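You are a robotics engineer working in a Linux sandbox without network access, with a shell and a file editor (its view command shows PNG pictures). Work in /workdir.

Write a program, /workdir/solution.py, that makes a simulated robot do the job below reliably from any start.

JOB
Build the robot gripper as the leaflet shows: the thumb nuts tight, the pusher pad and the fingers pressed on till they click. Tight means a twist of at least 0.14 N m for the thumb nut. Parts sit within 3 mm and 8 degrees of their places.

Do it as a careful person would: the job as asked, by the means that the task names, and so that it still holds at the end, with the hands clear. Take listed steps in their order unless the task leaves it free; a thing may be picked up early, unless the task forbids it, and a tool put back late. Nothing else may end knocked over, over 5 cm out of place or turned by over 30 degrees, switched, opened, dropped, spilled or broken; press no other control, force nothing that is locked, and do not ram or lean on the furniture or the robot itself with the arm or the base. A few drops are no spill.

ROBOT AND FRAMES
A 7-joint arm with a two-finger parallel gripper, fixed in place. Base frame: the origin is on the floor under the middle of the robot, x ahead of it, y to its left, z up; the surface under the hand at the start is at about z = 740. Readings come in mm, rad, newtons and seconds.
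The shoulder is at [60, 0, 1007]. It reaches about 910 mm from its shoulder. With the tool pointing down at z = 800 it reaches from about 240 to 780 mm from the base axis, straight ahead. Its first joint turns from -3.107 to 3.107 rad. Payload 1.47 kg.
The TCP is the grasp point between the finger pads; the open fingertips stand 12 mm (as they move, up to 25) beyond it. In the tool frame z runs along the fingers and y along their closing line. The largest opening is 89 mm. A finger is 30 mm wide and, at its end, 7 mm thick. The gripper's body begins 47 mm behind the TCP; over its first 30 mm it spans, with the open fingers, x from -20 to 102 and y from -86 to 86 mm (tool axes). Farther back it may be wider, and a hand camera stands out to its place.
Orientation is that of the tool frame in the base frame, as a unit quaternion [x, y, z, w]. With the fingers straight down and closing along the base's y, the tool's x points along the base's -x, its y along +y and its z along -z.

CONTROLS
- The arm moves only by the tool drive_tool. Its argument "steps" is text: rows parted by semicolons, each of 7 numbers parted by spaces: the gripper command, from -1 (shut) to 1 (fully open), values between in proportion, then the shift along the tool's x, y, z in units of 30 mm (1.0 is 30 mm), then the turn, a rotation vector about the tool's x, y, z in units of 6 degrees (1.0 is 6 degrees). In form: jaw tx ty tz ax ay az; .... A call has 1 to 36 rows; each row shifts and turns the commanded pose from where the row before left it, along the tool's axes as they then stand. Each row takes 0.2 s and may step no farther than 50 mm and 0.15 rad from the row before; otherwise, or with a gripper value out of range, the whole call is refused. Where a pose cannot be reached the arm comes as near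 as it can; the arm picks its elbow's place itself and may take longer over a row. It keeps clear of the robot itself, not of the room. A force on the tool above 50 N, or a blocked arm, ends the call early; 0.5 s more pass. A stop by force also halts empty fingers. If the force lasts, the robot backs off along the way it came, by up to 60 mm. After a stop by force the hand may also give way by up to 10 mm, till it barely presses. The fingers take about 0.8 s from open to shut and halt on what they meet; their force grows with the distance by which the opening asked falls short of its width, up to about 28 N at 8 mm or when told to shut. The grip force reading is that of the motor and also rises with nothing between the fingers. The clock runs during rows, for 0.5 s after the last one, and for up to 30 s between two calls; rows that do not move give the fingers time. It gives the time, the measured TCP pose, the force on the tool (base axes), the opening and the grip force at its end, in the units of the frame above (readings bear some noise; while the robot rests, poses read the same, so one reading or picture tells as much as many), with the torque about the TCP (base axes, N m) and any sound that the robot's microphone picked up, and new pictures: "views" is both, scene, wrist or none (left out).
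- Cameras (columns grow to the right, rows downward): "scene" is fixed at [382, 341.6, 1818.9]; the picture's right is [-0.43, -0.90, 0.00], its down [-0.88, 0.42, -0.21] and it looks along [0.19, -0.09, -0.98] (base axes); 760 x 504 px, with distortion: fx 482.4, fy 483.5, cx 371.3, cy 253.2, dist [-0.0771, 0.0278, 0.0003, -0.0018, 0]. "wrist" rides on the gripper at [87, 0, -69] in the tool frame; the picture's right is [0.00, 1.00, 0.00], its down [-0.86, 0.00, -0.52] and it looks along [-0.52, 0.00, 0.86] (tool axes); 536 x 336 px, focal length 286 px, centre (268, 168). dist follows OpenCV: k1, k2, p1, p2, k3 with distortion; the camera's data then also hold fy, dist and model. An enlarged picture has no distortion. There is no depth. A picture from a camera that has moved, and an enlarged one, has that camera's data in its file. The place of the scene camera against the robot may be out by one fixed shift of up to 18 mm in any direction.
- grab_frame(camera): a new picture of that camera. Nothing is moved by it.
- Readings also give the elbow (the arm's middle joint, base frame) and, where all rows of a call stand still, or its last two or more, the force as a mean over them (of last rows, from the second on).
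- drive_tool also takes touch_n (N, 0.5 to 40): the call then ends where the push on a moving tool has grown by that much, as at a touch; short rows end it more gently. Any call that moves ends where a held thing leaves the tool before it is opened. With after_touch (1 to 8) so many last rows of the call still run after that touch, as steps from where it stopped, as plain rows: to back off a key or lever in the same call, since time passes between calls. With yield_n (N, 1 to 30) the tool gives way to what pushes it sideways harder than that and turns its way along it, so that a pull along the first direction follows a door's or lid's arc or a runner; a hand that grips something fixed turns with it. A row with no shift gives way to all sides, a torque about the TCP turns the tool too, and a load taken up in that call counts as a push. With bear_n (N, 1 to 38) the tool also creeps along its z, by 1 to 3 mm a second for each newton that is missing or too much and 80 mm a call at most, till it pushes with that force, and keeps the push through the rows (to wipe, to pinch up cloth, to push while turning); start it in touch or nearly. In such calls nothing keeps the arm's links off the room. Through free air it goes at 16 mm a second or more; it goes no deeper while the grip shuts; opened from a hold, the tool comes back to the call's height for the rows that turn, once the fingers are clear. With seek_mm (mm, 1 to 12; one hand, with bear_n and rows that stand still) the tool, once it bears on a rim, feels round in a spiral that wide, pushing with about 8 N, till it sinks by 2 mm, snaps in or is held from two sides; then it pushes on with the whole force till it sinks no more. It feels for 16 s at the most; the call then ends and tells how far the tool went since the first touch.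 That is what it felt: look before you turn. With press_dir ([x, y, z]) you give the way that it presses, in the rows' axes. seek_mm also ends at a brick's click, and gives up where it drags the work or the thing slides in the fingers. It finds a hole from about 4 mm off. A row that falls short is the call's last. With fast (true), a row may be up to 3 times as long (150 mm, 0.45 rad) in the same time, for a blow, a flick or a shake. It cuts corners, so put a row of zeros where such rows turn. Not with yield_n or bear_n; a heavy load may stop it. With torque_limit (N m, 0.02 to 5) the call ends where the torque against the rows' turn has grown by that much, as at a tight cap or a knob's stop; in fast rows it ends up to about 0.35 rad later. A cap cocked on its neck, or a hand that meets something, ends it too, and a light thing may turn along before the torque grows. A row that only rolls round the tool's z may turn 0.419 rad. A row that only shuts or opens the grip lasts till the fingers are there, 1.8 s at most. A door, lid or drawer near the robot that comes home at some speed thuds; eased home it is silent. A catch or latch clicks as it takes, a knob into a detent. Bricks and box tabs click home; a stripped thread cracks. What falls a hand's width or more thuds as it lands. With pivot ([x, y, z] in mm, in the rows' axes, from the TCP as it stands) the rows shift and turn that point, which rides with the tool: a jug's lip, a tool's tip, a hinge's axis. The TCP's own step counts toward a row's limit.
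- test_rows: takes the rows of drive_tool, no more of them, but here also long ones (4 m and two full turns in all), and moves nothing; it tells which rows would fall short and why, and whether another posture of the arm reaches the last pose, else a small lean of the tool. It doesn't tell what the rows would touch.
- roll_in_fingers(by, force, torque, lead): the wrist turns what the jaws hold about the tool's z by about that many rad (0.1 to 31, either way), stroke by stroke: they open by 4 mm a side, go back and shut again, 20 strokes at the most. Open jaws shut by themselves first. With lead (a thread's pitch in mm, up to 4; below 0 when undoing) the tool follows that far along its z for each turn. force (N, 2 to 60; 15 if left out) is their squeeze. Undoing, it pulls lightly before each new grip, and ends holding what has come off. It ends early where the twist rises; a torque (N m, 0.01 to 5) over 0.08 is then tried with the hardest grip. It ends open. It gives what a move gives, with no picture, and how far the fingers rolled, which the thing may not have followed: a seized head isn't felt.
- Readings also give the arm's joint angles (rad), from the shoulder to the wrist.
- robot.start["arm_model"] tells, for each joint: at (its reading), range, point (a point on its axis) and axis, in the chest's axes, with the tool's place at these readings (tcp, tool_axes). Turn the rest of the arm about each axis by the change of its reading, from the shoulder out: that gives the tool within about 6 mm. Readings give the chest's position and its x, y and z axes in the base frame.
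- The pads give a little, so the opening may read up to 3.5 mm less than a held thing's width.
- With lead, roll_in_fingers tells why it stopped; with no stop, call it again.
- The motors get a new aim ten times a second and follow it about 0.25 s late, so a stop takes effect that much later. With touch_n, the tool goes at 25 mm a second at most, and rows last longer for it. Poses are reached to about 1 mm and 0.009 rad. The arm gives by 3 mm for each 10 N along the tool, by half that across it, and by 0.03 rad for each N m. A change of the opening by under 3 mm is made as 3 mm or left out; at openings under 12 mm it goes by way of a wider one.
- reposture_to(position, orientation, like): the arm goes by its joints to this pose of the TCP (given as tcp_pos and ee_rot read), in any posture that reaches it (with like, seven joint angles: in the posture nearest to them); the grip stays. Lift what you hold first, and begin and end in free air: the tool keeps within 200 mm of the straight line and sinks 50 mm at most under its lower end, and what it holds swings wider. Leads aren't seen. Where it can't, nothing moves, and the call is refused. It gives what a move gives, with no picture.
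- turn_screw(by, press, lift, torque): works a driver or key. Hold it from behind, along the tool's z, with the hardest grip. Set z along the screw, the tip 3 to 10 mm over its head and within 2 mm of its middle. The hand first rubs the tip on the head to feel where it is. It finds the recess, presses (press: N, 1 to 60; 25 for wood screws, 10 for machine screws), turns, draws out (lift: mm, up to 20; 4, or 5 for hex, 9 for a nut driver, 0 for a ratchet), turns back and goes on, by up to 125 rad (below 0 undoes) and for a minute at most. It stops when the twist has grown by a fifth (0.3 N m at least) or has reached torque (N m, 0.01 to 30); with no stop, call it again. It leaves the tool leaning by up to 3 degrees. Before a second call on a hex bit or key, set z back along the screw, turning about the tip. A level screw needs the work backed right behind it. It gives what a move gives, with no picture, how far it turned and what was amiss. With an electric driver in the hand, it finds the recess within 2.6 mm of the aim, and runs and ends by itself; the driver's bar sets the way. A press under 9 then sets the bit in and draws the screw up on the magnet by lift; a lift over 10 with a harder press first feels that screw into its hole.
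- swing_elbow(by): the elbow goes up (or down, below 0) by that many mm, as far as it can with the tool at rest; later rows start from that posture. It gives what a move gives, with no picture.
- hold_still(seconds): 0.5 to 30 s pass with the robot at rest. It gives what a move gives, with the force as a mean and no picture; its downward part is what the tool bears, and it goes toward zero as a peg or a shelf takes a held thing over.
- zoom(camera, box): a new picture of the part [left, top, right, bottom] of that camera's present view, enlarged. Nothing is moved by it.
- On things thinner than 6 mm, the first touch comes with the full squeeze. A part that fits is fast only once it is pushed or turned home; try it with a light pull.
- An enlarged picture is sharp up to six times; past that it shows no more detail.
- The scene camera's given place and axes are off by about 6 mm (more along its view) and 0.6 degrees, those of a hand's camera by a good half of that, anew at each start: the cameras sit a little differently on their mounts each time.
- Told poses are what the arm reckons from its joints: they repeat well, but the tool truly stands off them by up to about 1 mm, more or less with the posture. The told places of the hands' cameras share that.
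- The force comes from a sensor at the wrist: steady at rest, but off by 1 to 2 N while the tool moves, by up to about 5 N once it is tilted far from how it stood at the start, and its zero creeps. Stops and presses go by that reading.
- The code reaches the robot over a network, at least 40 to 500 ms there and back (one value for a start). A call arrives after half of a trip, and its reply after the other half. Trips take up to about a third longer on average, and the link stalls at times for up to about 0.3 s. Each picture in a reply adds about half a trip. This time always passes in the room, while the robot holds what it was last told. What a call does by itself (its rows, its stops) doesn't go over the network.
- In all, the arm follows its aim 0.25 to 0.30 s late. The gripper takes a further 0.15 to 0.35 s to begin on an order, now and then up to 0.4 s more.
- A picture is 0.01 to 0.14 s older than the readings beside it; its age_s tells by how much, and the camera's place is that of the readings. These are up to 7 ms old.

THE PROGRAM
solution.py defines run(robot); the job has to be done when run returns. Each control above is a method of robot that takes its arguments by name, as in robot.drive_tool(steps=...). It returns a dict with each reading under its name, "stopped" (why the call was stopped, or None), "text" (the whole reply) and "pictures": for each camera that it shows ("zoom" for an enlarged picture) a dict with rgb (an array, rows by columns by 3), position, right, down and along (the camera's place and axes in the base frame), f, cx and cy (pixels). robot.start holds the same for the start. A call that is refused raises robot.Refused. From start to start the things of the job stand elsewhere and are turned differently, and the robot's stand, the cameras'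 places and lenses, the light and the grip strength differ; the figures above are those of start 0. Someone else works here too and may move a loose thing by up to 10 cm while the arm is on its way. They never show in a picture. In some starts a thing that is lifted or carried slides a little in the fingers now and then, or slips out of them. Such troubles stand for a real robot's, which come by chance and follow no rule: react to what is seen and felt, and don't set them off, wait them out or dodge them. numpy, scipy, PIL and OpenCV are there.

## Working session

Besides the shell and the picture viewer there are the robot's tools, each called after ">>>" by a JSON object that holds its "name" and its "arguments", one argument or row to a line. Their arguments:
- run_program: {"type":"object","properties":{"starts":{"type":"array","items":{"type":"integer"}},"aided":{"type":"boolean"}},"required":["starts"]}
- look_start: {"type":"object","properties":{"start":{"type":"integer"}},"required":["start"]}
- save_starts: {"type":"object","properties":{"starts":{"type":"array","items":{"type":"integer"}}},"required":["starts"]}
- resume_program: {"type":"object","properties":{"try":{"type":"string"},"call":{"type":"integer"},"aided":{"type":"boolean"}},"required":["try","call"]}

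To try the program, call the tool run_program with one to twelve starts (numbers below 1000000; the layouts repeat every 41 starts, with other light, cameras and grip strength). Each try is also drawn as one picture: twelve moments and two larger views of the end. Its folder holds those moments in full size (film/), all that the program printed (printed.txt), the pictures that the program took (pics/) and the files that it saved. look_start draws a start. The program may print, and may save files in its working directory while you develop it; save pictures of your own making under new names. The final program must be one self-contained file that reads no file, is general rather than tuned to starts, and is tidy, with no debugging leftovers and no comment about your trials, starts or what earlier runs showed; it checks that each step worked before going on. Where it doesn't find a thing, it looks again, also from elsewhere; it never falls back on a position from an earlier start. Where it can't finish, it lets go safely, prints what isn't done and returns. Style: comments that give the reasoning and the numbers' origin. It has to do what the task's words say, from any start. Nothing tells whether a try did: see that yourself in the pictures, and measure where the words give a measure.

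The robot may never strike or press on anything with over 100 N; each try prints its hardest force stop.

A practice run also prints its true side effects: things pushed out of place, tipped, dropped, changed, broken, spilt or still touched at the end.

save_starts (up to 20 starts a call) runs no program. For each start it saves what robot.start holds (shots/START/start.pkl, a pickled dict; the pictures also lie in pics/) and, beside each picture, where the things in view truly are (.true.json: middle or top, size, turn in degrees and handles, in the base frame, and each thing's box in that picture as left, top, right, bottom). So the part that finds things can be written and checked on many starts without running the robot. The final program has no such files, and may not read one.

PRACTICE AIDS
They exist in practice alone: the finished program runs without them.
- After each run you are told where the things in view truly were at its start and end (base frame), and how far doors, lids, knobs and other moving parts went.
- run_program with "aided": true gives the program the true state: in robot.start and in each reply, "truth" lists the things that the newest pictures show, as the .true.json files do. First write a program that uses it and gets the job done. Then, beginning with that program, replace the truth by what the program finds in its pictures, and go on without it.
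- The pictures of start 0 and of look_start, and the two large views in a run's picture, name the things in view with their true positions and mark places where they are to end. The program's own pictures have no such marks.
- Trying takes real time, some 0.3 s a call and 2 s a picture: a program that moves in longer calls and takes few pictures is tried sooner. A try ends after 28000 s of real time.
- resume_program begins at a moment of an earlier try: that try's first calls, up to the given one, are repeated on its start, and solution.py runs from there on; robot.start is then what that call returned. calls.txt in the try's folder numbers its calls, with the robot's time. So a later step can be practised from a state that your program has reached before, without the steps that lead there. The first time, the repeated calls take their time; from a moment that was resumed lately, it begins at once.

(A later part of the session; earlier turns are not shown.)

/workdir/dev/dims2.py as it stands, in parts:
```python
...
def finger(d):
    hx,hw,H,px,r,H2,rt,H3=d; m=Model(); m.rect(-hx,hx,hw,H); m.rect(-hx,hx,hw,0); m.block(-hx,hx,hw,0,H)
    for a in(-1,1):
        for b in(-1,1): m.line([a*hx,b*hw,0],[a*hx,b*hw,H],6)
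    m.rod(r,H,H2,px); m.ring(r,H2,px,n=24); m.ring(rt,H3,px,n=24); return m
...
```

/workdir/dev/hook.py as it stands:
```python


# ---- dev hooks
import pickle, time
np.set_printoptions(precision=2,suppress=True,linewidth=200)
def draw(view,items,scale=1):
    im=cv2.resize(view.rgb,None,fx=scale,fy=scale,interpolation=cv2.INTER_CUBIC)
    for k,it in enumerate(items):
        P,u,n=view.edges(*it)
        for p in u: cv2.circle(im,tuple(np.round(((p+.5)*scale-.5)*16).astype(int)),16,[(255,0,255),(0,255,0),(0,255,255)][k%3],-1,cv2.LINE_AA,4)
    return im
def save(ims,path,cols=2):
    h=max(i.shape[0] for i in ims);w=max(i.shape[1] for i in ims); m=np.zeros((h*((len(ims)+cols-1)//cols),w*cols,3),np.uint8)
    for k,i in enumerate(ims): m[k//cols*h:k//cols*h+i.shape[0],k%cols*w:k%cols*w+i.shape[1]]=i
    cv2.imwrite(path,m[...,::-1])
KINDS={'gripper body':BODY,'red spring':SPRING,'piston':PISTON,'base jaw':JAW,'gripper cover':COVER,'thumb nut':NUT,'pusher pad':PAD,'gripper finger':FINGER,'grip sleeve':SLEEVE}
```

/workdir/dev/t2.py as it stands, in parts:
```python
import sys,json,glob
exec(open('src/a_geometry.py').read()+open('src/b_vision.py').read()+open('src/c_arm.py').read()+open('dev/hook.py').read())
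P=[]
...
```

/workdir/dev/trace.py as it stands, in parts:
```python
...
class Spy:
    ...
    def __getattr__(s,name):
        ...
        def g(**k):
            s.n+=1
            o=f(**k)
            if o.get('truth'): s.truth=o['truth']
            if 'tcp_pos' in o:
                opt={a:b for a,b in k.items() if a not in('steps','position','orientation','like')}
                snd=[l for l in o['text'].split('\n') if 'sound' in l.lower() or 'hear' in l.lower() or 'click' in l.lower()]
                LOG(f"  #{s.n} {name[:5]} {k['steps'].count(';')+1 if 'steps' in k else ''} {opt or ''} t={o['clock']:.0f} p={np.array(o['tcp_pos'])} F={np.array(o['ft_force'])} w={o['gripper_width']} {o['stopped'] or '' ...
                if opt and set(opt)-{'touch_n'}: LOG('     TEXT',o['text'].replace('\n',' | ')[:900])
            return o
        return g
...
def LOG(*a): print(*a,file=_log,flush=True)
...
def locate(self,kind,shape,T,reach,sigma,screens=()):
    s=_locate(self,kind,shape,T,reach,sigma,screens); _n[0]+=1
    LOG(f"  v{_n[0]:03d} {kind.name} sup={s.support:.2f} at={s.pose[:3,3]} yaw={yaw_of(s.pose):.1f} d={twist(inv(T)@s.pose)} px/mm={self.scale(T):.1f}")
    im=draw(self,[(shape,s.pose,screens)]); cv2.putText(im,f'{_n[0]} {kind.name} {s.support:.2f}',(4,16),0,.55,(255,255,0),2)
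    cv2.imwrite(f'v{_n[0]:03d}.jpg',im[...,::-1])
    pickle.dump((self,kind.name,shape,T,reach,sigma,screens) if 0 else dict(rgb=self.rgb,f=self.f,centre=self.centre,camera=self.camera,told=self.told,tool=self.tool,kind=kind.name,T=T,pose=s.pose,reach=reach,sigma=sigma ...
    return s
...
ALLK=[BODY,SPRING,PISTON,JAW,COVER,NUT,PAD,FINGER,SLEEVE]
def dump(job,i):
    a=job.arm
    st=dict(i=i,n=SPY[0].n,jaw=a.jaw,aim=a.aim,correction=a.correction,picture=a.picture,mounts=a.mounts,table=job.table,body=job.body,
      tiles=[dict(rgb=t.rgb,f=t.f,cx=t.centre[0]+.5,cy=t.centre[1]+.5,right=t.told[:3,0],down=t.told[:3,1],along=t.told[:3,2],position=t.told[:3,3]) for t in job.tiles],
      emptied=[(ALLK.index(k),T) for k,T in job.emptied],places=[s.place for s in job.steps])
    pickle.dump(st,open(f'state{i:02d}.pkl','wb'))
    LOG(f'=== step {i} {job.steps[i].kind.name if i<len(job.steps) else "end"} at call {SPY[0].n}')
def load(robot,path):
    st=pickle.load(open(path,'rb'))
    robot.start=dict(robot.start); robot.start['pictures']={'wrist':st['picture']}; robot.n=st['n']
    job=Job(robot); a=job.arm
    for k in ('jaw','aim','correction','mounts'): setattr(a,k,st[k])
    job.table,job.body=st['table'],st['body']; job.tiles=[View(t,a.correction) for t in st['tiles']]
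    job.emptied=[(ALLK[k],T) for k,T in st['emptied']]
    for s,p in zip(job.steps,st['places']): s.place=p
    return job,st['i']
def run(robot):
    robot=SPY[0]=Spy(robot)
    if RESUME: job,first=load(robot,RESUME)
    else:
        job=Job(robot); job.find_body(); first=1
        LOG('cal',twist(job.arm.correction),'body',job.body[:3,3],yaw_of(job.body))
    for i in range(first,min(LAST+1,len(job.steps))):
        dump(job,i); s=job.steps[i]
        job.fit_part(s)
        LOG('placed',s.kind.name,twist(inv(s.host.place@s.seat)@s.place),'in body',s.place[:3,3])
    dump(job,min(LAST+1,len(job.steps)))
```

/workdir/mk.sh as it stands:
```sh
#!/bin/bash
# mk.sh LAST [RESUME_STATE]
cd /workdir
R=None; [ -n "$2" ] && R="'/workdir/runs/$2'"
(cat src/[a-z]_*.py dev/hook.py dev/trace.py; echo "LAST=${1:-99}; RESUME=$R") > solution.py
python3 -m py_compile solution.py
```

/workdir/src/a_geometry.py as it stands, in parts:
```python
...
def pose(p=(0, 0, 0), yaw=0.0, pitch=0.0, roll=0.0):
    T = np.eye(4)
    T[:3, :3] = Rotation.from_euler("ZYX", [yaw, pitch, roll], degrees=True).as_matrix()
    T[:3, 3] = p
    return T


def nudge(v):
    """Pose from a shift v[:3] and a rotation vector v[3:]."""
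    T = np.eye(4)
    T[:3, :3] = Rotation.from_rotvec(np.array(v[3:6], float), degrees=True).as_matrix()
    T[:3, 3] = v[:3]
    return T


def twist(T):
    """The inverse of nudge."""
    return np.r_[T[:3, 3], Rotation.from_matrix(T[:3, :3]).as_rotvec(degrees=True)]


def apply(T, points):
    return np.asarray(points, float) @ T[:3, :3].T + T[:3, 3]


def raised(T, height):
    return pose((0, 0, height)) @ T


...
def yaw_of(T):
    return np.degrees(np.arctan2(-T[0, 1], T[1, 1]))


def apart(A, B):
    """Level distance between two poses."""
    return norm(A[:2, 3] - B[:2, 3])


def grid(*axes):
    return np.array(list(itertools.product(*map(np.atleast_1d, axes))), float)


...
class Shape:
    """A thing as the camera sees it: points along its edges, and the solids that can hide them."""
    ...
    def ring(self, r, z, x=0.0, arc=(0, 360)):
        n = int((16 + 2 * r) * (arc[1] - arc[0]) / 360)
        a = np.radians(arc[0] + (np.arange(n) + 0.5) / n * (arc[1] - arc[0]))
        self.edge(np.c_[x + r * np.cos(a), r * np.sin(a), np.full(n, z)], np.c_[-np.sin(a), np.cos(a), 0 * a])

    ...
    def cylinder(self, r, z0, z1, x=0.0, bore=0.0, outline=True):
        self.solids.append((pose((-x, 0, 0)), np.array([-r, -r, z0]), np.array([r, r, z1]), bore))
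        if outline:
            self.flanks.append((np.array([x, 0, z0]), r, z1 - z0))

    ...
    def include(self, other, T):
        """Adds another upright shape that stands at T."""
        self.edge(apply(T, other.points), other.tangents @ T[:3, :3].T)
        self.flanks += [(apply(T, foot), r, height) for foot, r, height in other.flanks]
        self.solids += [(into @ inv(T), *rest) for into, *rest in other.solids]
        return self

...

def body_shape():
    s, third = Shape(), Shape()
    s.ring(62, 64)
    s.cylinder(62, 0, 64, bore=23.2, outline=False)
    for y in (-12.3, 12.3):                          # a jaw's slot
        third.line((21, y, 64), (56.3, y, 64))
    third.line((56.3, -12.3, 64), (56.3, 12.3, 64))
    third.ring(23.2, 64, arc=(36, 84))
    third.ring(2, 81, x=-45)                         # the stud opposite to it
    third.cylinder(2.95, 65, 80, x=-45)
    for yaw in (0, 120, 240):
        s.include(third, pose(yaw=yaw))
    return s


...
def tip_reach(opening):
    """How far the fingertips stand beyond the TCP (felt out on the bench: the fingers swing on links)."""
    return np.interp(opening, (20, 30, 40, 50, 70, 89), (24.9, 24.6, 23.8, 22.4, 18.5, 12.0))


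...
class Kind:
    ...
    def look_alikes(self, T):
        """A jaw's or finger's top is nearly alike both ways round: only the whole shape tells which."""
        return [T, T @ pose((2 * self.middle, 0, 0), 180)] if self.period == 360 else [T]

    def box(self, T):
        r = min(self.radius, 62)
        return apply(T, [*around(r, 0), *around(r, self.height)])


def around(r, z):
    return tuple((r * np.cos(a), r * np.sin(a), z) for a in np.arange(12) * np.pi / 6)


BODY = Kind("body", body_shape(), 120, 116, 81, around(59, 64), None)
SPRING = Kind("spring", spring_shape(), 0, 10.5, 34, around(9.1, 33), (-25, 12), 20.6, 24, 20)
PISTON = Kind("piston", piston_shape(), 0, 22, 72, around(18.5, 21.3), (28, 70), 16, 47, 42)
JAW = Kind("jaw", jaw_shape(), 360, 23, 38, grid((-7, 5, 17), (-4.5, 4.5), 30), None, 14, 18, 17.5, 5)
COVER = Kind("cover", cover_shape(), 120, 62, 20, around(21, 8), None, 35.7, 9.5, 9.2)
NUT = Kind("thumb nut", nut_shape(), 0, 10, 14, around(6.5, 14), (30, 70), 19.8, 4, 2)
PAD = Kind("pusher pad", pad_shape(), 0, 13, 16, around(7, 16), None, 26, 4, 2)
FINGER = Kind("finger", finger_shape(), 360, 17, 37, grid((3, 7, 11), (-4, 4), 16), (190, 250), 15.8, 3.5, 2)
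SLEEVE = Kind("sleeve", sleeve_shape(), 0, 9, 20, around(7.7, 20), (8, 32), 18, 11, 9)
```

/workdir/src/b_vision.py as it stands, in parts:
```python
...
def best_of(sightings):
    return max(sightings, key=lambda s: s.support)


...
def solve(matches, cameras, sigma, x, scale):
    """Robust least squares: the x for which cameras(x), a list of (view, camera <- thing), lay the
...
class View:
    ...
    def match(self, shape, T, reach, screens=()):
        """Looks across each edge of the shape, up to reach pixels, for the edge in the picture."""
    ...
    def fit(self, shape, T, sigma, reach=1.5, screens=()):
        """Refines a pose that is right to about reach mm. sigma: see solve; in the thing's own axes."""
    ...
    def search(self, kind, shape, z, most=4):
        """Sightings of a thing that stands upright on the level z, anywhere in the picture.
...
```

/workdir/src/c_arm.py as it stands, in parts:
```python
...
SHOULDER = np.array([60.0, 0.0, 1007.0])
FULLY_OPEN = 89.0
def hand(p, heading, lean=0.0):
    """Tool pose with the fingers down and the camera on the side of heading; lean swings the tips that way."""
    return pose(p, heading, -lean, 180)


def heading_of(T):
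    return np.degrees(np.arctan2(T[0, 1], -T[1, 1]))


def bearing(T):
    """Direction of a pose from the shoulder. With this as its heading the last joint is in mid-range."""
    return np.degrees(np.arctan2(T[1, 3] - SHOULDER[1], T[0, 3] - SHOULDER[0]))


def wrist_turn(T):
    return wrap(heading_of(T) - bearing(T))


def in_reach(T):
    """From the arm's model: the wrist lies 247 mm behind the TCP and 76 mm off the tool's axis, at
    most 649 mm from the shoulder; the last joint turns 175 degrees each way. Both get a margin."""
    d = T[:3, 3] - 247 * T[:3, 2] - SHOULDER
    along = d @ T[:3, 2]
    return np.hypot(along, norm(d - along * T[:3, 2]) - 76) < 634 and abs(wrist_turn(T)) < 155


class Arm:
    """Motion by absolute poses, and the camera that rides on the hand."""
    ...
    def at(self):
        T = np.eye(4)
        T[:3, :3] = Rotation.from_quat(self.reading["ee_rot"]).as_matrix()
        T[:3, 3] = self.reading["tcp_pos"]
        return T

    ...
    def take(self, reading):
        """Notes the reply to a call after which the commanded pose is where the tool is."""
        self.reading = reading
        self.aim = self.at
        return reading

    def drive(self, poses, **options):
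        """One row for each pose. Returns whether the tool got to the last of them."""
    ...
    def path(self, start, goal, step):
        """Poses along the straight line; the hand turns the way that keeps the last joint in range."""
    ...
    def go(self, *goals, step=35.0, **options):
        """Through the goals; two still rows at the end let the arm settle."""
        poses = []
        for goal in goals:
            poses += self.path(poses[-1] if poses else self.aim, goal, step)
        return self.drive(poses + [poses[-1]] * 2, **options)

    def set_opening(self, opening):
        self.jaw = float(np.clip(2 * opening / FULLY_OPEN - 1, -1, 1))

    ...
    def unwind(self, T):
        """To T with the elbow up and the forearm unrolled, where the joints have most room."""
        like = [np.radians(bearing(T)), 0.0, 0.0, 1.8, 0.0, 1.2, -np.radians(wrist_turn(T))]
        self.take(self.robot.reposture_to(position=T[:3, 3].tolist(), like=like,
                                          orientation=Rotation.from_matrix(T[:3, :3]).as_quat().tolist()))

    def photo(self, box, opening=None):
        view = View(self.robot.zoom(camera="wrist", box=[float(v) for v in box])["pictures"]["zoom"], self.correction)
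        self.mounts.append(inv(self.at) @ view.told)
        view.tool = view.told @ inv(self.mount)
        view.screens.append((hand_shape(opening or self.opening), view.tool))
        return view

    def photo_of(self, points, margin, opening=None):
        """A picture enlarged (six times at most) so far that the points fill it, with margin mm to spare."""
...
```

View /tmp/m.png

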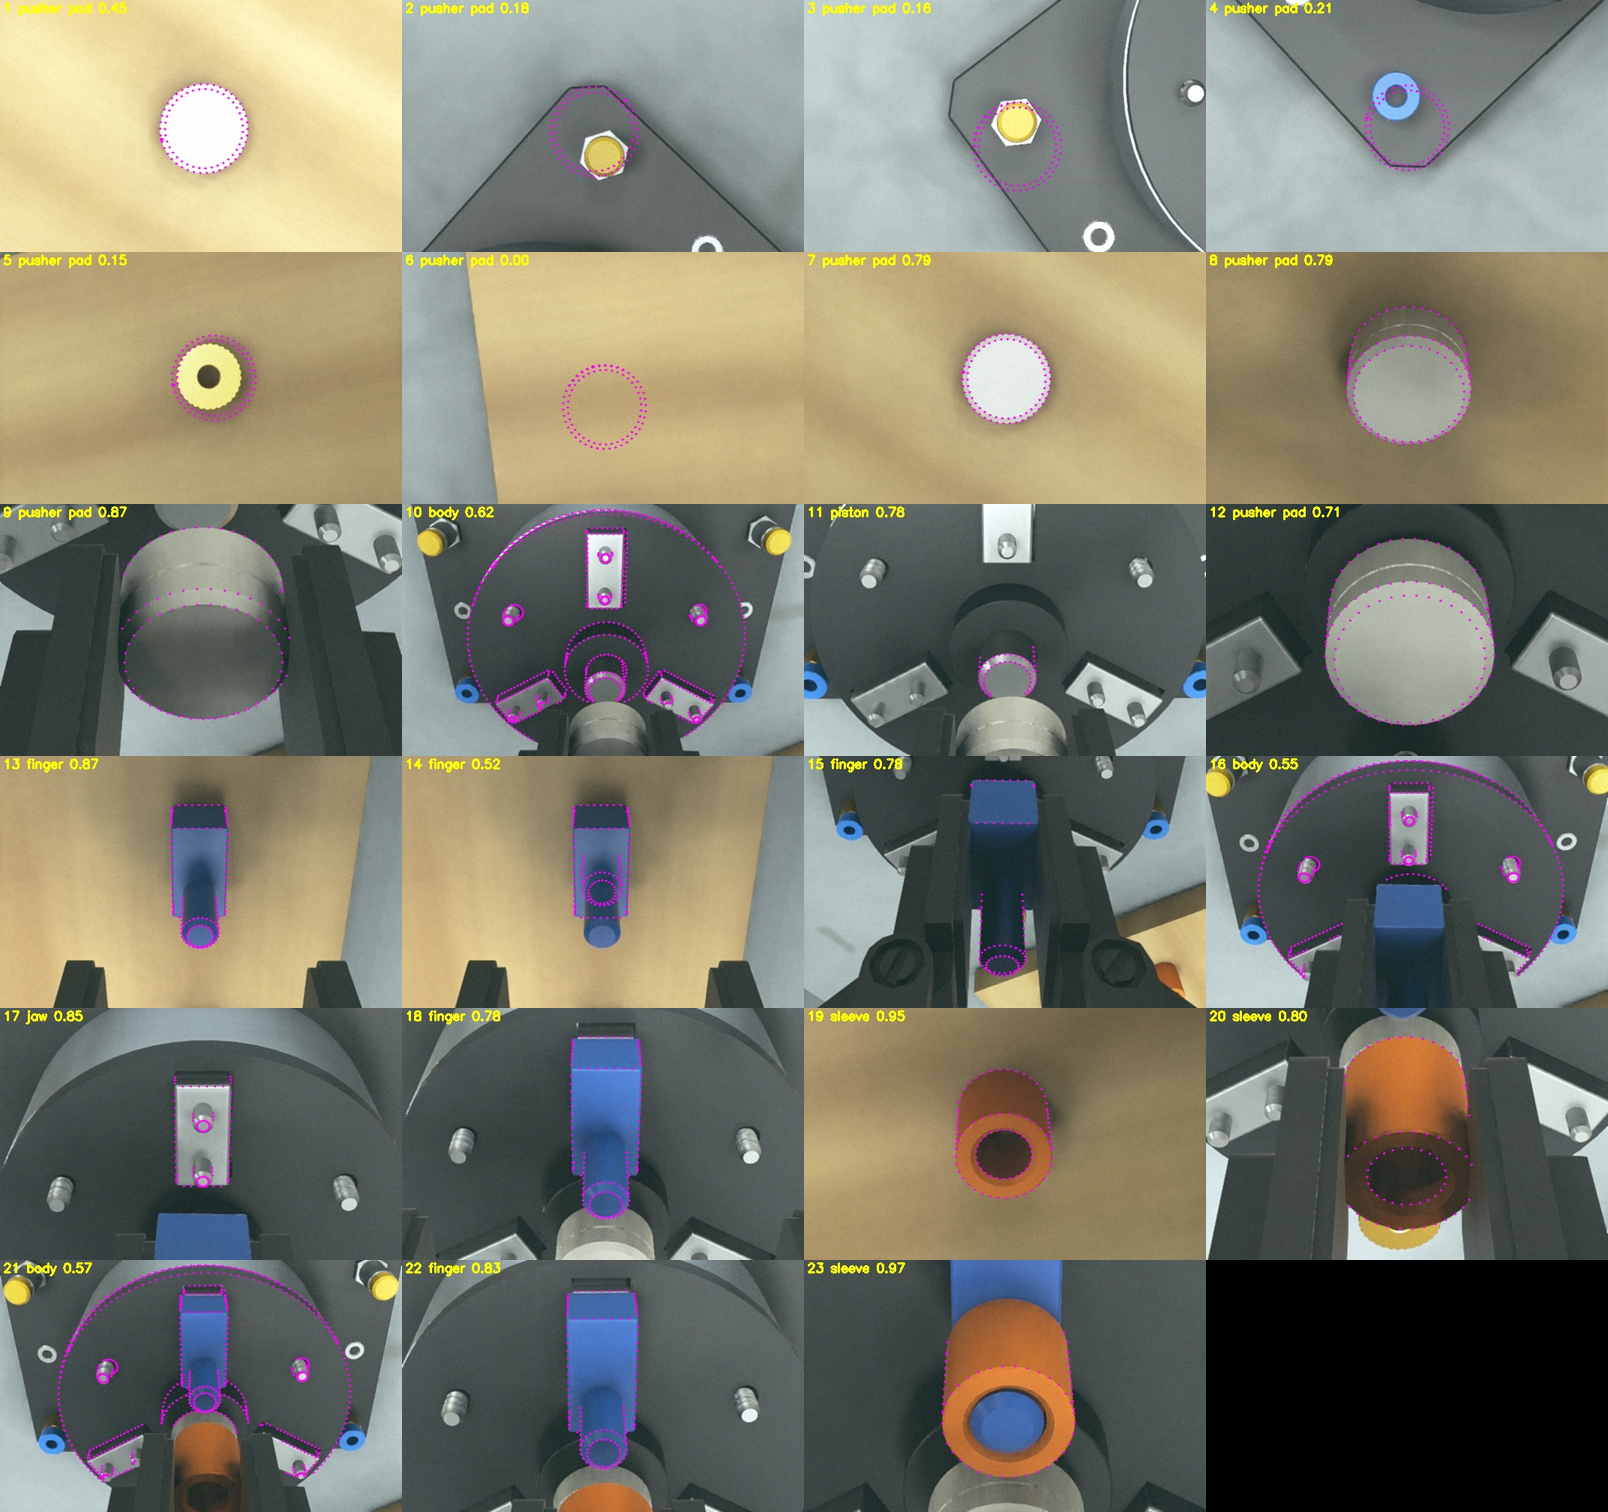

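```bash
cd /workdir && python3 - <<'E'
p='src/a_geometry.py'; s=open(p).read()
s=s.replace('''def body_shape():
    s, third = Shape(), Shape()
''','''def stud_shape():
    s = Shape()
    s.ring(2, 17)
    s.cylinder(2.95, 1, 16)
    return s


def body_shape():
    s, third = Shape(), Shape()
''').replace('''    third.ring(2, 81, x=-45)                         # the stud opposite to it
    third.cylinder(2.95, 65, 80, x=-45)
''','''    third.include(stud_shape(), pose((-45, 0, 64)))
''').replace('''SPRING = Kind(''','''STUD = Kind("stud", stud_shape(), 0, 3, 17, (), None)
SPRING = Kind(''')
open(p,'w').write(s)
E
cat > src/d_job.py <<'E'


# ----------------------------------------------------------------------- job

class Setback(Exception):
    """A step didn't work out."""


@dataclass(eq=False)
class Step:
    kind: Kind
    host: Kind              # what it goes on ...
    host_place: np.ndarray  # ... and where that is in the body's frame
    seat: np.ndarray        # the part's place in the host's frame
    lead_in: float          # how far above the seat it can first touch something
    done: bool = False

    @property
    def place(self):
        return self.host_place @ self.seat


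def leaflet():
    thirds = [pose(yaw=yaw) for yaw in (0, 120, 240)]
    piston = Step(PISTON, BODY, pose(), pose((0, 0, 26)), 38)
    jaws = [Step(JAW, BODY, pose(), third @ pose((35.9, 0, 48)), 16) for third in thirds]
    fingers = [Step(FINGER, JAW, jaw.place, pose((5, 0, 30)), 8) for jaw in jaws]
    return [Step(SPRING, BODY, pose(), pose((0, 0, 26)), 38), piston, *jaws,
            Step(COVER, BODY, pose(), pose((0, 0, 64)), 34),
            *(Step(NUT, STUD, third @ pose((-45, 0, 64)), pose((0, 0, 8)), 9) for third in thirds),
            Step(PAD, PISTON, piston.place, pose((0, 0, 63)), 9), *fingers,
            *(Step(SLEEVE, FINGER, finger.place, pose((-7, 0, 16.1)), 21) for finger in fingers)]


# The survey: (radius from the shoulder, bearings) of tiles of about 380 x 240 mm that overlap by a third.
TILES = ((430, (42, 6, -30)), (575, (-32, -7, 19, 45)), (715, (42, 19, -4, -27)))
TILE_BOX = (100, 0, 436, 210)       # the part of the picture above the open fingers
BOARD = 20.0
UPRIGHT = (3, 3, 0.7, 0, 0, 5)
LET_GO = {SPRING: 15, NUT: 6, PAD: 1.5, FINGER: 1}


class Job:
    def __init__(self, robot):
        self.robot, self.arm = robot, Arm(robot)
        self.steps = leaflet()
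        self.table = 740.0
        self.body = None
        self.tiles, self.leads, self.emptied = [], {}, []

    # ---- finding

    def overlook(self, radius, azimuth):
        self.arm.go(hand(SHOULDER + apply(pose(yaw=azimuth), (min(radius, 720) - 58, 0, 58)), azimuth, 20))

    def survey(self, shift=0):
        self.rise(1000)
        self.arm.unwind(hand(SHOULDER + apply(pose(yaw=20), (380, 0, 58)), 20, 20))
        self.arm.set_opening(FULLY_OPEN)
        self.tiles, self.leads, self.emptied = [], {}, []
        for radius, azimuths in TILES:
            for azimuth in azimuths:
                self.overlook(radius - 6 * abs(shift), azimuth + shift)
                self.tiles.append(self.arm.photo(TILE_BOX))

    def sightings(self, kind, level):
        if (kind, level) not in self.leads:
            found = [s for tile in self.tiles for s in tile.search(kind, kind.shape, self.table + level)]
            self.leads[kind, level] = sorted(found, key=lambda s: -s.support)
        return self.leads[kind, level]

    def examine(self, kind, T):
        view = self.arm.photo_of(kind.box(T), 12)
        return best_of(view.locate(kind, kind.shape, W, 8, UPRIGHT) for W in kind.look_alikes(T))

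    def candidates(self, kind):
        for shift in (None, 0, 10, -10):
            if shift is not None:
                self.survey(shift)
            tried = []
            for level in (0,) if kind is BODY else (BOARD, 0):
                for T, support in self.sightings(kind, level):
                    if support < 0.4 or any(apart(T, E) < 15 for E in tried + self.emptied):
                        continue
                    if kind is not BODY and apart(T, self.body) < 70:
                        continue
                    tried.append(T)
                    if support < 0.65:
                        self.rise(1000)
                        self.arm.set_opening(FULLY_OPEN)
                        self.overlook(apart(T, pose(SHOULDER)), bearing(T))
                        T, support = self.examine(kind, T)
                    if support > 0.38:
                        yield T

    def rise(self, z):
        if self.arm.aim[2, 3] < z - 1:
            T = self.arm.aim
            self.arm.go(T @ pose((0, 0, (z - T[2, 3]) / T[2, 2])))

    def calibrate(self, body):
        arm, views, matches = self.arm, [], []
        x = np.zeros(12)
        for turn, lean in ((0, 30), (0, 0), (110, 0), (-110, 0)):
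            now = body @ nudge(x[6:])
            T = hand(apply(now, (0, 0, 64)), bearing(body) + turn, lean) @ pose((5, 0, -105))
            arm.go(T)
            view = arm.photo_of(apply(now, around(62, 64)), 12)
            seen = view.locate(BODY, BODY.shape, now, 12, (10, 10, 6, 0, 0, 5))
            seen = view.fit(BODY.shape, seen.pose, (3, 3, 3, 1, 1, 1))
            if seen.support < 0.5:
                raise Setback("the body isn't where it was seen")
            views.append(view)
            matches.append(view.match(BODY.shape, seen.pose, 2.5))
            for scale in (50, 10, 2, 0.7, 0.5):
                x = solve(matches, lambda x: [(v, inv(v.told @ nudge(x[:6])) @ body @ nudge(x[6:])) for v in views],
                          (3, 3, 6, 0.4, 0.4, 0.4, 10, 10, 1.5, 0.1, 0.1, 5), x, scale)
            arm.correction = nudge(x[:6])
        self.body = body @ nudge(x[6:])
        self.body = pose(self.body[:3, 3], yaw_of(self.body))
        self.table = self.body[2, 3]
        self.leads = {}
        for tile in self.tiles:
            tile.camera = tile.told @ arm.correction

    def find_body(self):
        for T in self.candidates(BODY):
            try:
                return self.calibrate(T)
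            except Setback:
                pass
        raise Setback("the body wasn't found")

    # ---- the assembly so far

    def assembly(self):
        shape = Shape().include(BODY.shape, pose())
        for step in self.steps:
            if step.done and step.kind is not SPRING:
                shape.include(step.kind.shape, step.place)
        return shape

    def top(self):
        return self.table + max([BODY.height] + [s.place[2, 3] + s.kind.height for s in self.steps if s.done])

    def see_assembly(self, screens=(), opening=None):
        view = self.arm.photo_of(apply(self.body, around(62, 66)), 3, opening)
        body = pose((*self.body[:2, 3], self.table), yaw_of(self.body))
        seen = view.locate(BODY, self.assembly(), body, 4, (2, 2, 0.3, 0, 0, 2), screens)
        if seen.support < 0.35:
            raise Setback("the body isn't where it was")
        self.body = seen.pose

    def see_on_assembly(self, kind, T, sigma, screens=(), opening=None):
        view = self.arm.photo_of(kind.box(T), 5, opening)
        around_it = self.assembly()
        around_it.solids = [solid for solid in around_it.solids if not kind.owns(solid, inv(self.body) @ T)]
        return view.locate(kind, kind.shape, T, 3, sigma, [*screens, (around_it, self.body)])

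    # ---- taking a part

    def plan(self, step, T):
        """(tool pose at the part, the part's pose at the seat) with the least lean and turn of the wrist."""
        kind, seat = step.kind, self.body @ step.place
        for lean in np.arange(0, 41, 5):
            options = []
            for side, tilt in grid((0, 180), (lean, -lean) if kind.period == 360 else lean):
                shift = -7 * np.clip(tilt / 10, -1, 1)
                height = max(kind.tips, kind.floor + (15 - abs(shift)) * np.sin(np.radians(lean)))
                grip = (hand((kind.middle, 0, height), side + 90 * (kind is COVER), tilt)
                        @ pose((-shift, 0, -tip_reach(kind.width))))
                turns = np.arange(0, 360, kind.period or 360)
                picks = [T @ pose(yaw=yaw) @ grip for yaw in turns]
                if not kind.period:
                    picks = [pose(T[:3, 3], bearing(T) - side) @ grip]
                places = [seat @ pose(yaw=yaw) @ grip for yaw in turns]
                pick, place = (min(poses, key=lambda P: abs(wrist_turn(P))) for poses in (picks, places))
                if in_reach(pick) and in_reach(raised(pick, 30)) and in_reach(place) and in_reach(raised(place, 80)):
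                    options.append((max(abs(wrist_turn(pick)), abs(wrist_turn(place))), pick, place, grip))
            if options:
                return min(options, key=lambda option: option[0])[1:]
        return None

    def travel(self, goal, floor):
        """To the goal, the way there with the TCP no lower than floor."""
        def lifted(T):
            return T @ pose((0, 0, (floor - T[2, 3]) / T[2, 2] if T[2, 3] < floor else 0))
        self.arm.go(lifted(self.arm.aim), lifted(goal), goal)

    def holds(self, kind):
        return abs(self.arm.opening - kind.width + 1) < 3.5

    def fetch(self, step):
        kind, arm = step.kind, self.arm
        for T in self.candidates(kind):
            plan = self.plan(step, T)
            if plan is None:
                continue
            arm.set_opening(min(kind.width + 24, FULLY_OPEN))
            self.travel(plan[0] @ pose((0, 0, -70)), self.top() + 45)
            self.emptied.append(T)
            T, support = self.examine(kind, T)
            plan = self.plan(step, T)
            if support < 0.38 or plan is None:
                continue
            pick, place, grip = plan
            if abs(wrist_turn(pick) - wrist_turn(arm.aim)) > 20:
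                arm.go(pick @ pose((0, 0, -70)))
            if arm.go(pick @ pose((0, 0, -30)), pick, step=10, touch_n=6):
                arm.grip(0)
                held = inv(arm.at) @ pick @ inv(grip)
                if self.holds(kind):
                    arm.go(raised(pick, 30), step=15)
                    return held, inv(self.body @ step.place) @ place @ inv(grip)
            arm.grip(kind.width + 24)
            arm.go(pick @ pose((0, 0, -70)))
        raise Setback(f"no {kind.name} was found")

    # ---- putting it on

    def in_hand(self, kind, held):
        if not self.holds(kind):
            raise Setback(f"the {kind.name} slipped out of the fingers")
        view = self.arm.photo_of(kind.box(self.arm.at @ held), 4, kind.width)
        seen = view.locate(kind, kind.shape, view.tool @ held, 4, (1.5, 1.5, 0.7, 1, 1, 1))
        return inv(view.tool) @ seen.pose

    def sink(self, goal, force, row):
        """Straight down to the goal, or till the push has grown by force. Returns the height left."""
        self.arm.drive(self.arm.path(self.arm.aim, goal, row) + [goal], touch_n=force)
        return self.arm.at[2, 3] - goal[2, 3]

    def insert(self, step, goal):
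        """Lowers the held part till it is as far down as it goes by itself."""
        kind, arm = step.kind, self.arm
        rest = raised(goal, LET_GO.get(kind, 0))
        if kind is SPRING:
            return self.sink(rest, 5, 2) < 2
        if kind is SLEEVE:
            return self.sink(raised(rest, -4), 22, 2) < 12
        for force in (5, 10):
            if self.sink(raised(rest, -3), force, 2) < 5:
                return True
        down = arm.aim[2, :3] * -1
        arm.drive([arm.aim] * 3, bear_n=8, seek_mm=3, press_dir=down.tolist())
        return arm.at[2, 3] - rest[2, 3] < 2

    def press_on_top(self, kind, T):
        arm = self.arm
        spot = apply(T, (-7 * (kind is FINGER), 0, kind.height + tip_reach(0)))
        top = hand(spot, heading_of(arm.aim))
        arm.set_opening(0)
        arm.go(raised(top, 30), raised(top, 20), step=10)
        self.sink(raised(top, -14), 32, 1.5)
        snapped = "snap" in arm.reading["text"]
        arm.go(raised(top, 40))
        return snapped

    def tighten(self, T):
        arm = self.arm
        grip = hand(apply(T, (0, 0, 5 + tip_reach(NUT.width))), bearing(T))
        arm.set_opening(NUT.width + 12)
        arm.go(raised(grip, 25))
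        arm.go(grip, step=5, touch_n=5)
        for _ in range(6):
            reply = arm.take(self.robot.roll_in_fingers(by=31, force=15, torque=0.2, lead=1.0))
            if reply["stopped"]:
                break
        arm.set_opening(arm.opening)
        arm.go(raised(arm.aim, 55))
        return "torque asked" in (reply["stopped"] or "")

    def fit_part(self, step):
        kind, arm = step.kind, self.arm
        held, turn = self.fetch(step)
        seat = self.body @ step.place @ turn
        hover = raised(seat, self.top() + 25 - seat[2, 3]) @ inv(held)
        if kind is COVER:
            hover = pose(apply(pose(yaw=heading_of(hover)), (-90, 0, 0))) @ hover
        self.travel(hover, hover[2, 3])
        held = self.in_hand(kind, held)
        screens = [(kind.shape, arm.at @ held)]
        self.see_assembly(screens, kind.width)
        host = self.body @ step.host_place
        if step.host is not BODY:
            seen = self.see_on_assembly(step.host, host, (1, 1, 0.3, 0, 0, 1), screens, kind.width)
            if seen.support > 0.4:
                host = seen.pose
        seat = host @ step.seat
        goal = seat @ turn @ inv(held)
        arm.go(raised(goal, hover[2, 3] - goal[2, 3]), raised(goal, step.lead_in + 8), raised(goal, step.lead_in + 4))
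        if not self.insert(step, goal):
            raise Setback(f"the {kind.name} doesn't go in")
        snapped = "snap" in arm.reading["text"]
        if kind in (PAD, FINGER) and not snapped:
            self.sink(raised(goal, -8), 30, 1)
            snapped = "snap" in arm.reading["text"]
            arm.go(raised(arm.at, 1))
        arm.grip(kind.width + (3 if kind is COVER else 12))
        arm.go(raised(arm.aim, 25), step=12)
        arm.set_opening(60)
        arm.go(raised(goal, 55))
        if kind is NUT:
            self.see_on_assembly(kind, raised(seat, 6), (0.5, 0.5, 2, 0, 0, 0))
            self.tighten(raised(seat, 6))
        if kind in (PAD, FINGER) and not snapped:
            self.press_on_top(kind, seat)
        seen = self.see_on_assembly(kind, seat, (1 if kind is JAW else 0.5, 0.5, 2, 0, 0, 2))
        step.seen = twist(inv(seat) @ seen.pose)
        if kind is NUT:
            arm.unwind(hand(raised(arm.aim, 30)[:3, 3], bearing(arm.aim)))
        step.done = True


def run(robot):
    job = Job(robot)
    job.find_body()
    for step in job.steps:
        job.fit_part(step)
E
python3 - <<'E'
p='/workdir/src/d_job.py'; s=open(p).read()
s=s.replace('''        around_it = self.assembly()
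        around_it.solids = [solid for solid in around_it.solids if not kind.owns(solid, inv(self.body) @ T)]
        return view.locate(kind, kind.shape, T, 3, sigma, [*screens, (around_it, self.body)])
''','''        others = [(s.kind.shape, self.body @ s.place) for s in self.steps if s.done and s.kind not in (kind, SPRING)]
        if kind is not STUD:
            others.append((BODY.shape, self.body))
        return view.locate(kind, kind.shape, T, 3, sigma, [*screens, *others])
''')
open(p,'w').write(s)
p='/workdir/dev/trace.py'; s=open(p).read()
s=s.replace("emptied=[(ALLK.index(k),T) for k,T in job.emptied],places=[s.place for s in job.steps]","emptied=job.emptied,done=[s.done for s in job.steps]")
s=s.replace("job.emptied=[(ALLK[k],T) for k,T in st['emptied']]","job.emptied=st['emptied']").replace("for s,p in zip(job.steps,st['places']): s.place=p","for s,p in zip(job.steps,st['done']): s.done=p")
s=s.replace("first=1","first=0").replace("LOG('placed',s.kind.name,twist(inv(s.host.place@s.seat)@s.place),'in body',s.place[:3,3])","LOG('placed',s.kind.name,getattr(s,'seen',None),'J',np.array(job.arm.reading['joint angles']),'real',int(time.time()-T0))")
s=s.replace("_n=[0];","T0=time.time(); _n=[0];")
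s=s.replace("if opt and set(opt)-{'touch_n'}: LOG('     TEXT',o['text'].replace('\\n',' | ')[:900])","if opt and set(opt)-{'touch_n'}: LOG('     TEXT',o['text'].split('chest axes')[-1].replace('\\n',' | ')[50:600])")
s=s.replace("{o['stopped'] or ''}","{(o['stopped'] or '').replace('the force on the tool changed by as much as was asked','TOUCH').split('; the commanded')[0]}")
open(p,'w').write(s)
E
sed -i 's/< 155/< 166/' src/c_arm.py; ./mk.sh
```

```text
(no output)
```

>>> {"name": "run_program", "arguments": {
  "starts": [1,2,3,4]
}}

```text
start 1: the program crashed; ended at 886 s after 308 calls; force stops 0; side effects: none; picture: runs/015_start1/film.png
truly, at the start (base frame, mm): gripper body middle [566.0, 81.0, 780.0], turned 138.0 degrees; red spring middle [634.0, 348.0, 777.0], turned -87.0 degrees; piston middle [554.0, 344.0, 796.0], turned -87.0 degrees; base jaw middle [440.0, 518.0, 779.0], turned -87.0 degrees; grip sleeve middle [493.0, -143.0, 770.0], turned -87.0 degrees; base jaw middle [444.0, 433.0, 779.0], turned -87.0 degrees; grip sleeve middle [498.0, -228.0, 770.0], turned -87.0 degrees; base jaw middle [449.0, 348.0, 779.0], turned -87.0 degrees; grip sleeve middle [503.0, -313.0, 770.0], turned -87.0 degrees; gripper cover middle [577.0, 485.0, 770.0], turned -87.0 degrees; gripper finger middle [413.0, -148.0, 778.0], turned -87.0 degrees; thumb nut middle [573.0, -138.0, 767.0], turned -87.0 degrees; gripper finger middle [418.0, -232.0, 778.0], turned -87.0 degrees; thumb nut middle [578.0, -223.0, 767.0], turned -87.0 degrees; gripper finger middle [423.0, -317.0, 778.0], turned -87.0 degrees; thumb nut middle [582.0, -308.0, 767.0], turned -87.0 degrees
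truly, at the end (base frame, mm): gripper body middle [560.0, 82.0, 780.0], turned 137.0 degrees; piston middle [560.0, 82.0, 802.0], turned 165.0 degrees; base jaw middle [536.0, 56.0, 807.0], turned -133.0 degrees; grip sleeve middle [493.0, -143.0, 770.0], turned -87.0 degrees; base jaw middle [549.0, 116.0, 807.0], turned 107.0 degrees; grip sleeve middle [498.0, -228.0, 770.0], turned -87.0 degrees; base jaw middle [595.0, 74.0, 807.0], turned -13.0 degrees; grip sleeve middle [503.0, -313.0, 770.0], turned -87.0 degrees; gripper cover middle [559.0, 82.0, 814.0], turned -103.0 degrees; gripper finger middle [413.0, -148.0, 778.0], turned -87.0 degrees; thumb nut middle [573.0, 39.0, 819.0], turned -163.0 degrees; gripper finger middle [418.0, -232.0, 778.0], turned -87.0 degrees; thumb nut middle [591.0, 115.0, 819.0], turned -23.0 degrees; gripper finger middle [423.0, -317.0, 778.0], turned -87.0 degrees; thumb nut middle [554.0, -255.0, 769.0], turned -77.0 degrees; pusher pad middle [505.0, 391.0, 768.0], turned -87.0 degrees
Traceback (most recent call last):
  File "solution.py", line 1037, in run
    job.fit_part(s)
    ~~~~~~~~~~~~^^^
  File "solution.py", line 921, in fit_part
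    held, turn = self.fetch(step)
                 ~~~~~~~~~~^^^^^^
  File "solution.py", line 863, in fetch
    raise Setback(f"no {kind.name} was found")
<run_path>.Setback: no thumb nut was found

start 2: the program crashed; ended at 253 s after 113 calls; force stops 0; side effects: gripper cover is still touched; gripper jaw is still touched; picture: runs/015_start2/film.png
truly, at the start (base frame, mm): gripper body middle [594.0, 172.0, 780.0], turned -177.0 degrees; red spring middle [648.0, 326.0, 777.0], turned -102.0 degrees; piston middle [569.0, 343.0, 796.0], turned -102.0 degrees; base jaw middle [503.0, 540.0, 779.0], turned -102.0 degrees; grip sleeve middle [502.0, -72.0, 770.0], turned -66.0 degrees; base jaw middle [486.0, 457.0, 779.0], turned -102.0 degrees; grip sleeve middle [537.0, -149.0, 770.0], turned -66.0 degrees; base jaw middle [468.0, 374.0, 779.0], turned -102.0 degrees; grip sleeve middle [573.0, -226.0, 770.0], turned -66.0 degrees; gripper cover middle [627.0, 474.0, 770.0], turned -102.0 degrees; gripper finger middle [429.0, -105.0, 778.0], turned -66.0 degrees; thumb nut middle [575.0, -39.0, 767.0], turned -66.0 degrees; gripper finger middle [465.0, -182.0, 778.0], turned -66.0 degrees; thumb nut middle [610.0, -116.0, 767.0], turned -66.0 degrees; gripper finger middle [500.0, -259.0, 778.0], turned -66.0 degrees; thumb nut middle [645.0, -193.0, 767.0], turned -66.0 degrees
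truly, at the end (base frame, mm): gripper body middle [594.0, 172.0, 780.0], turned -177.0 degrees; piston middle [594.0, 172.0, 802.0], turned -103.0 degrees; base jaw middle [624.0, 191.0, 807.0], turned 33.0 degrees; grip sleeve middle [502.0, -72.0, 770.0], turned -66.0 degrees; base jaw middle [563.0, 188.0, 807.0], turned 153.0 degrees; grip sleeve middle [537.0, -149.0, 770.0], turned -66.0 degrees; base jaw middle [596.0, 137.0, 807.0], turned -87.0 degrees; grip sleeve middle [573.0, -226.0, 770.0], turned -66.0 degrees; gripper cover middle [594.0, 172.0, 817.0], turned -177.0 degrees; gripper finger middle [429.0, -105.0, 778.0], turned -66.0 degrees; thumb nut middle [575.0, -39.0, 767.0], turned -66.0 degrees; gripper finger middle [465.0, -182.0, 778.0], turned -66.0 degrees; thumb nut middle [610.0, -116.0, 767.0], turned -66.0 degrees; gripper finger middle [500.0, -259.0, 778.0], turned -66.0 degrees; thumb nut middle [645.0, -193.0, 767.0], turned -66.0 degrees; pusher pad middle [533.0, 401.0, 768.0], turned -102.0 degrees
Traceback (most recent call last):
  File "solution.py", line 1037, in run
    job.fit_part(s)
    ~~~~~~~~~~~~^^^
  File "solution.py", line 939, in fit_part
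    raise Setback(f"the {kind.name} doesn't go in")
<run_path>.Setback: the cover doesn't go in

start 3: the program crashed; ended at 1103 s after 303 calls; force stops 0; side effects: none; picture: runs/015_start3/film.png
truly, at the start (base frame, mm): gripper body middle [487.0, 59.0, 780.0], turned -135.0 degrees; red spring middle [647.0, 324.0, 777.0], turned -72.0 degrees; piston middle [570.0, 300.0, 796.0], turned -72.0 degrees; base jaw middle [416.0, 440.0, 779.0], turned -72.0 degrees; grip sleeve middle [542.0, -173.0, 770.0], turned -99.0 degrees; base jaw middle [441.0, 359.0, 779.0], turned -72.0 degrees; grip sleeve middle [529.0, -257.0, 770.0], turned -99.0 degrees; base jaw middle [467.0, 278.0, 779.0], turned -72.0 degrees; grip sleeve middle [517.0, -341.0, 770.0], turned -99.0 degrees; gripper cover middle [557.0, 442.0, 770.0], turned -72.0 degrees; gripper finger middle [463.0, -161.0, 778.0], turned -99.0 degrees; thumb nut middle [621.0, -184.0, 767.0], turned -99.0 degrees; gripper finger middle [450.0, -245.0, 778.0], turned -99.0 degrees; thumb nut middle [608.0, -269.0, 767.0], turned -99.0 degrees; gripper finger middle [438.0, -329.0, 778.0], turned -99.0 degrees; thumb nut middle [596.0, -353.0, 767.0], turned -99.0 degrees
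truly, at the end (base frame, mm): gripper body middle [486.0, 56.0, 780.0], turned -135.0 degrees; base jaw middle [511.0, 31.0, 807.0], turned -45.0 degrees; grip sleeve middle [494.0, 89.0, 844.0], turned 7.0 degrees; base jaw middle [495.0, 91.0, 807.0], turned 75.0 degrees; grip sleeve middle [454.0, 48.0, 845.0], turned -52.0 degrees; base jaw middle [451.0, 48.0, 807.0], turned -165.0 degrees; grip sleeve middle [514.0, -149.0, 770.0], turned -108.0 degrees; gripper cover middle [485.0, 57.0, 814.0], turned -135.0 degrees; gripper finger middle [447.0, 46.0, 838.0], turned -164.0 degrees; thumb nut middle [474.0, 13.0, 819.0], turned -17.0 degrees; gripper finger middle [496.0, 96.0, 837.0], turned 75.0 degrees; thumb nut middle [454.0, 88.0, 819.0], turned -149.0 degrees; gripper finger middle [515.0, 27.0, 837.0], turned -45.0 degrees; thumb nut middle [529.0, 68.0, 819.0], turned -61.0 degrees; pusher pad middle [485.0, 57.0, 837.0], turned -33.0 degrees; gripper fittings board middle [529.0, -257.0, 750.0], turned -99.0 degrees
Traceback (most recent call last):
  File "solution.py", line 1037, in run
    job.fit_part(s)
    ~~~~~~~~~~~~^^^
  File "solution.py", line 927, in fit_part
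    held = self.in_hand(kind, held)
  File "solution.py", line 869, in in_hand
    raise Setback(f"the {kind.name} slipped out of the fingers")
<run_path>.Setback: the sleeve slipped out of the fingers

start 4: the program ran to its end; ended at 1031 s after 309 calls; force stops 0; side effects: none; picture: runs/015_start4/film.png
truly, at the start (base frame, mm): gripper body middle [555.0, 23.0, 780.0], turned -32.0 degrees; red spring middle [671.0, 233.0, 777.0], turned -84.0 degrees; piston middle [592.0, 225.0, 796.0], turned -84.0 degrees; base jaw middle [470.0, 394.0, 779.0], turned -84.0 degrees; grip sleeve middle [586.0, -225.0, 770.0], turned -103.0 degrees; base jaw middle [478.0, 310.0, 779.0], turned -84.0 degrees; grip sleeve middle [567.0, -308.0, 770.0], turned -103.0 degrees; base jaw middle [486.0, 225.0, 779.0], turned -84.0 degrees; grip sleeve middle [548.0, -390.0, 770.0], turned -103.0 degrees; gripper cover middle [608.0, 368.0, 770.0], turned -84.0 degrees; gripper finger middle [508.0, -207.0, 778.0], turned -103.0 degrees; thumb nut middle [664.0, -243.0, 767.0], turned -103.0 degrees; gripper finger middle [489.0, -290.0, 778.0], turned -103.0 degrees; thumb nut middle [645.0, -325.0, 767.0], turned -103.0 degrees; gripper finger middle [470.0, -373.0, 778.0], turned -103.0 degrees; thumb nut middle [626.0, -408.0, 767.0], turned -103.0 degrees
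truly, at the end (base frame, mm): gripper body middle [553.0, 22.0, 780.0], turned -32.0 degrees; base jaw middle [570.0, -10.0, 807.0], turned -62.0 degrees; grip sleeve middle [572.0, 51.0, 844.0], turned -20.0 degrees; base jaw middle [572.0, 52.0, 807.0], turned 58.0 degrees; grip sleeve middle [569.0, -8.0, 844.0], turned -131.0 degrees; base jaw middle [517.0, 23.0, 807.0], turned 178.0 degrees; grip sleeve middle [519.0, 23.0, 844.0], turned -69.0 degrees; gripper cover middle [553.0, 22.0, 814.0], turned -152.0 degrees; gripper finger middle [512.0, 23.0, 837.0], turned 177.0 degrees; thumb nut middle [532.0, 61.0, 819.0], turned -167.0 degrees; gripper finger middle [575.0, 57.0, 837.0], turned 59.0 degrees; thumb nut middle [530.0, -17.0, 819.0], turned -33.0 degrees; gripper finger middle [572.0, -14.0, 837.0], turned -62.0 degrees; thumb nut middle [598.0, 20.0, 819.0], turned -95.0 degrees; pusher pad middle [553.0, 22.0, 837.0], turned -56.0 degrees; robot gripper leaflet middle [860.0, -3.0, 873.0], turned -95.0 degrees
```

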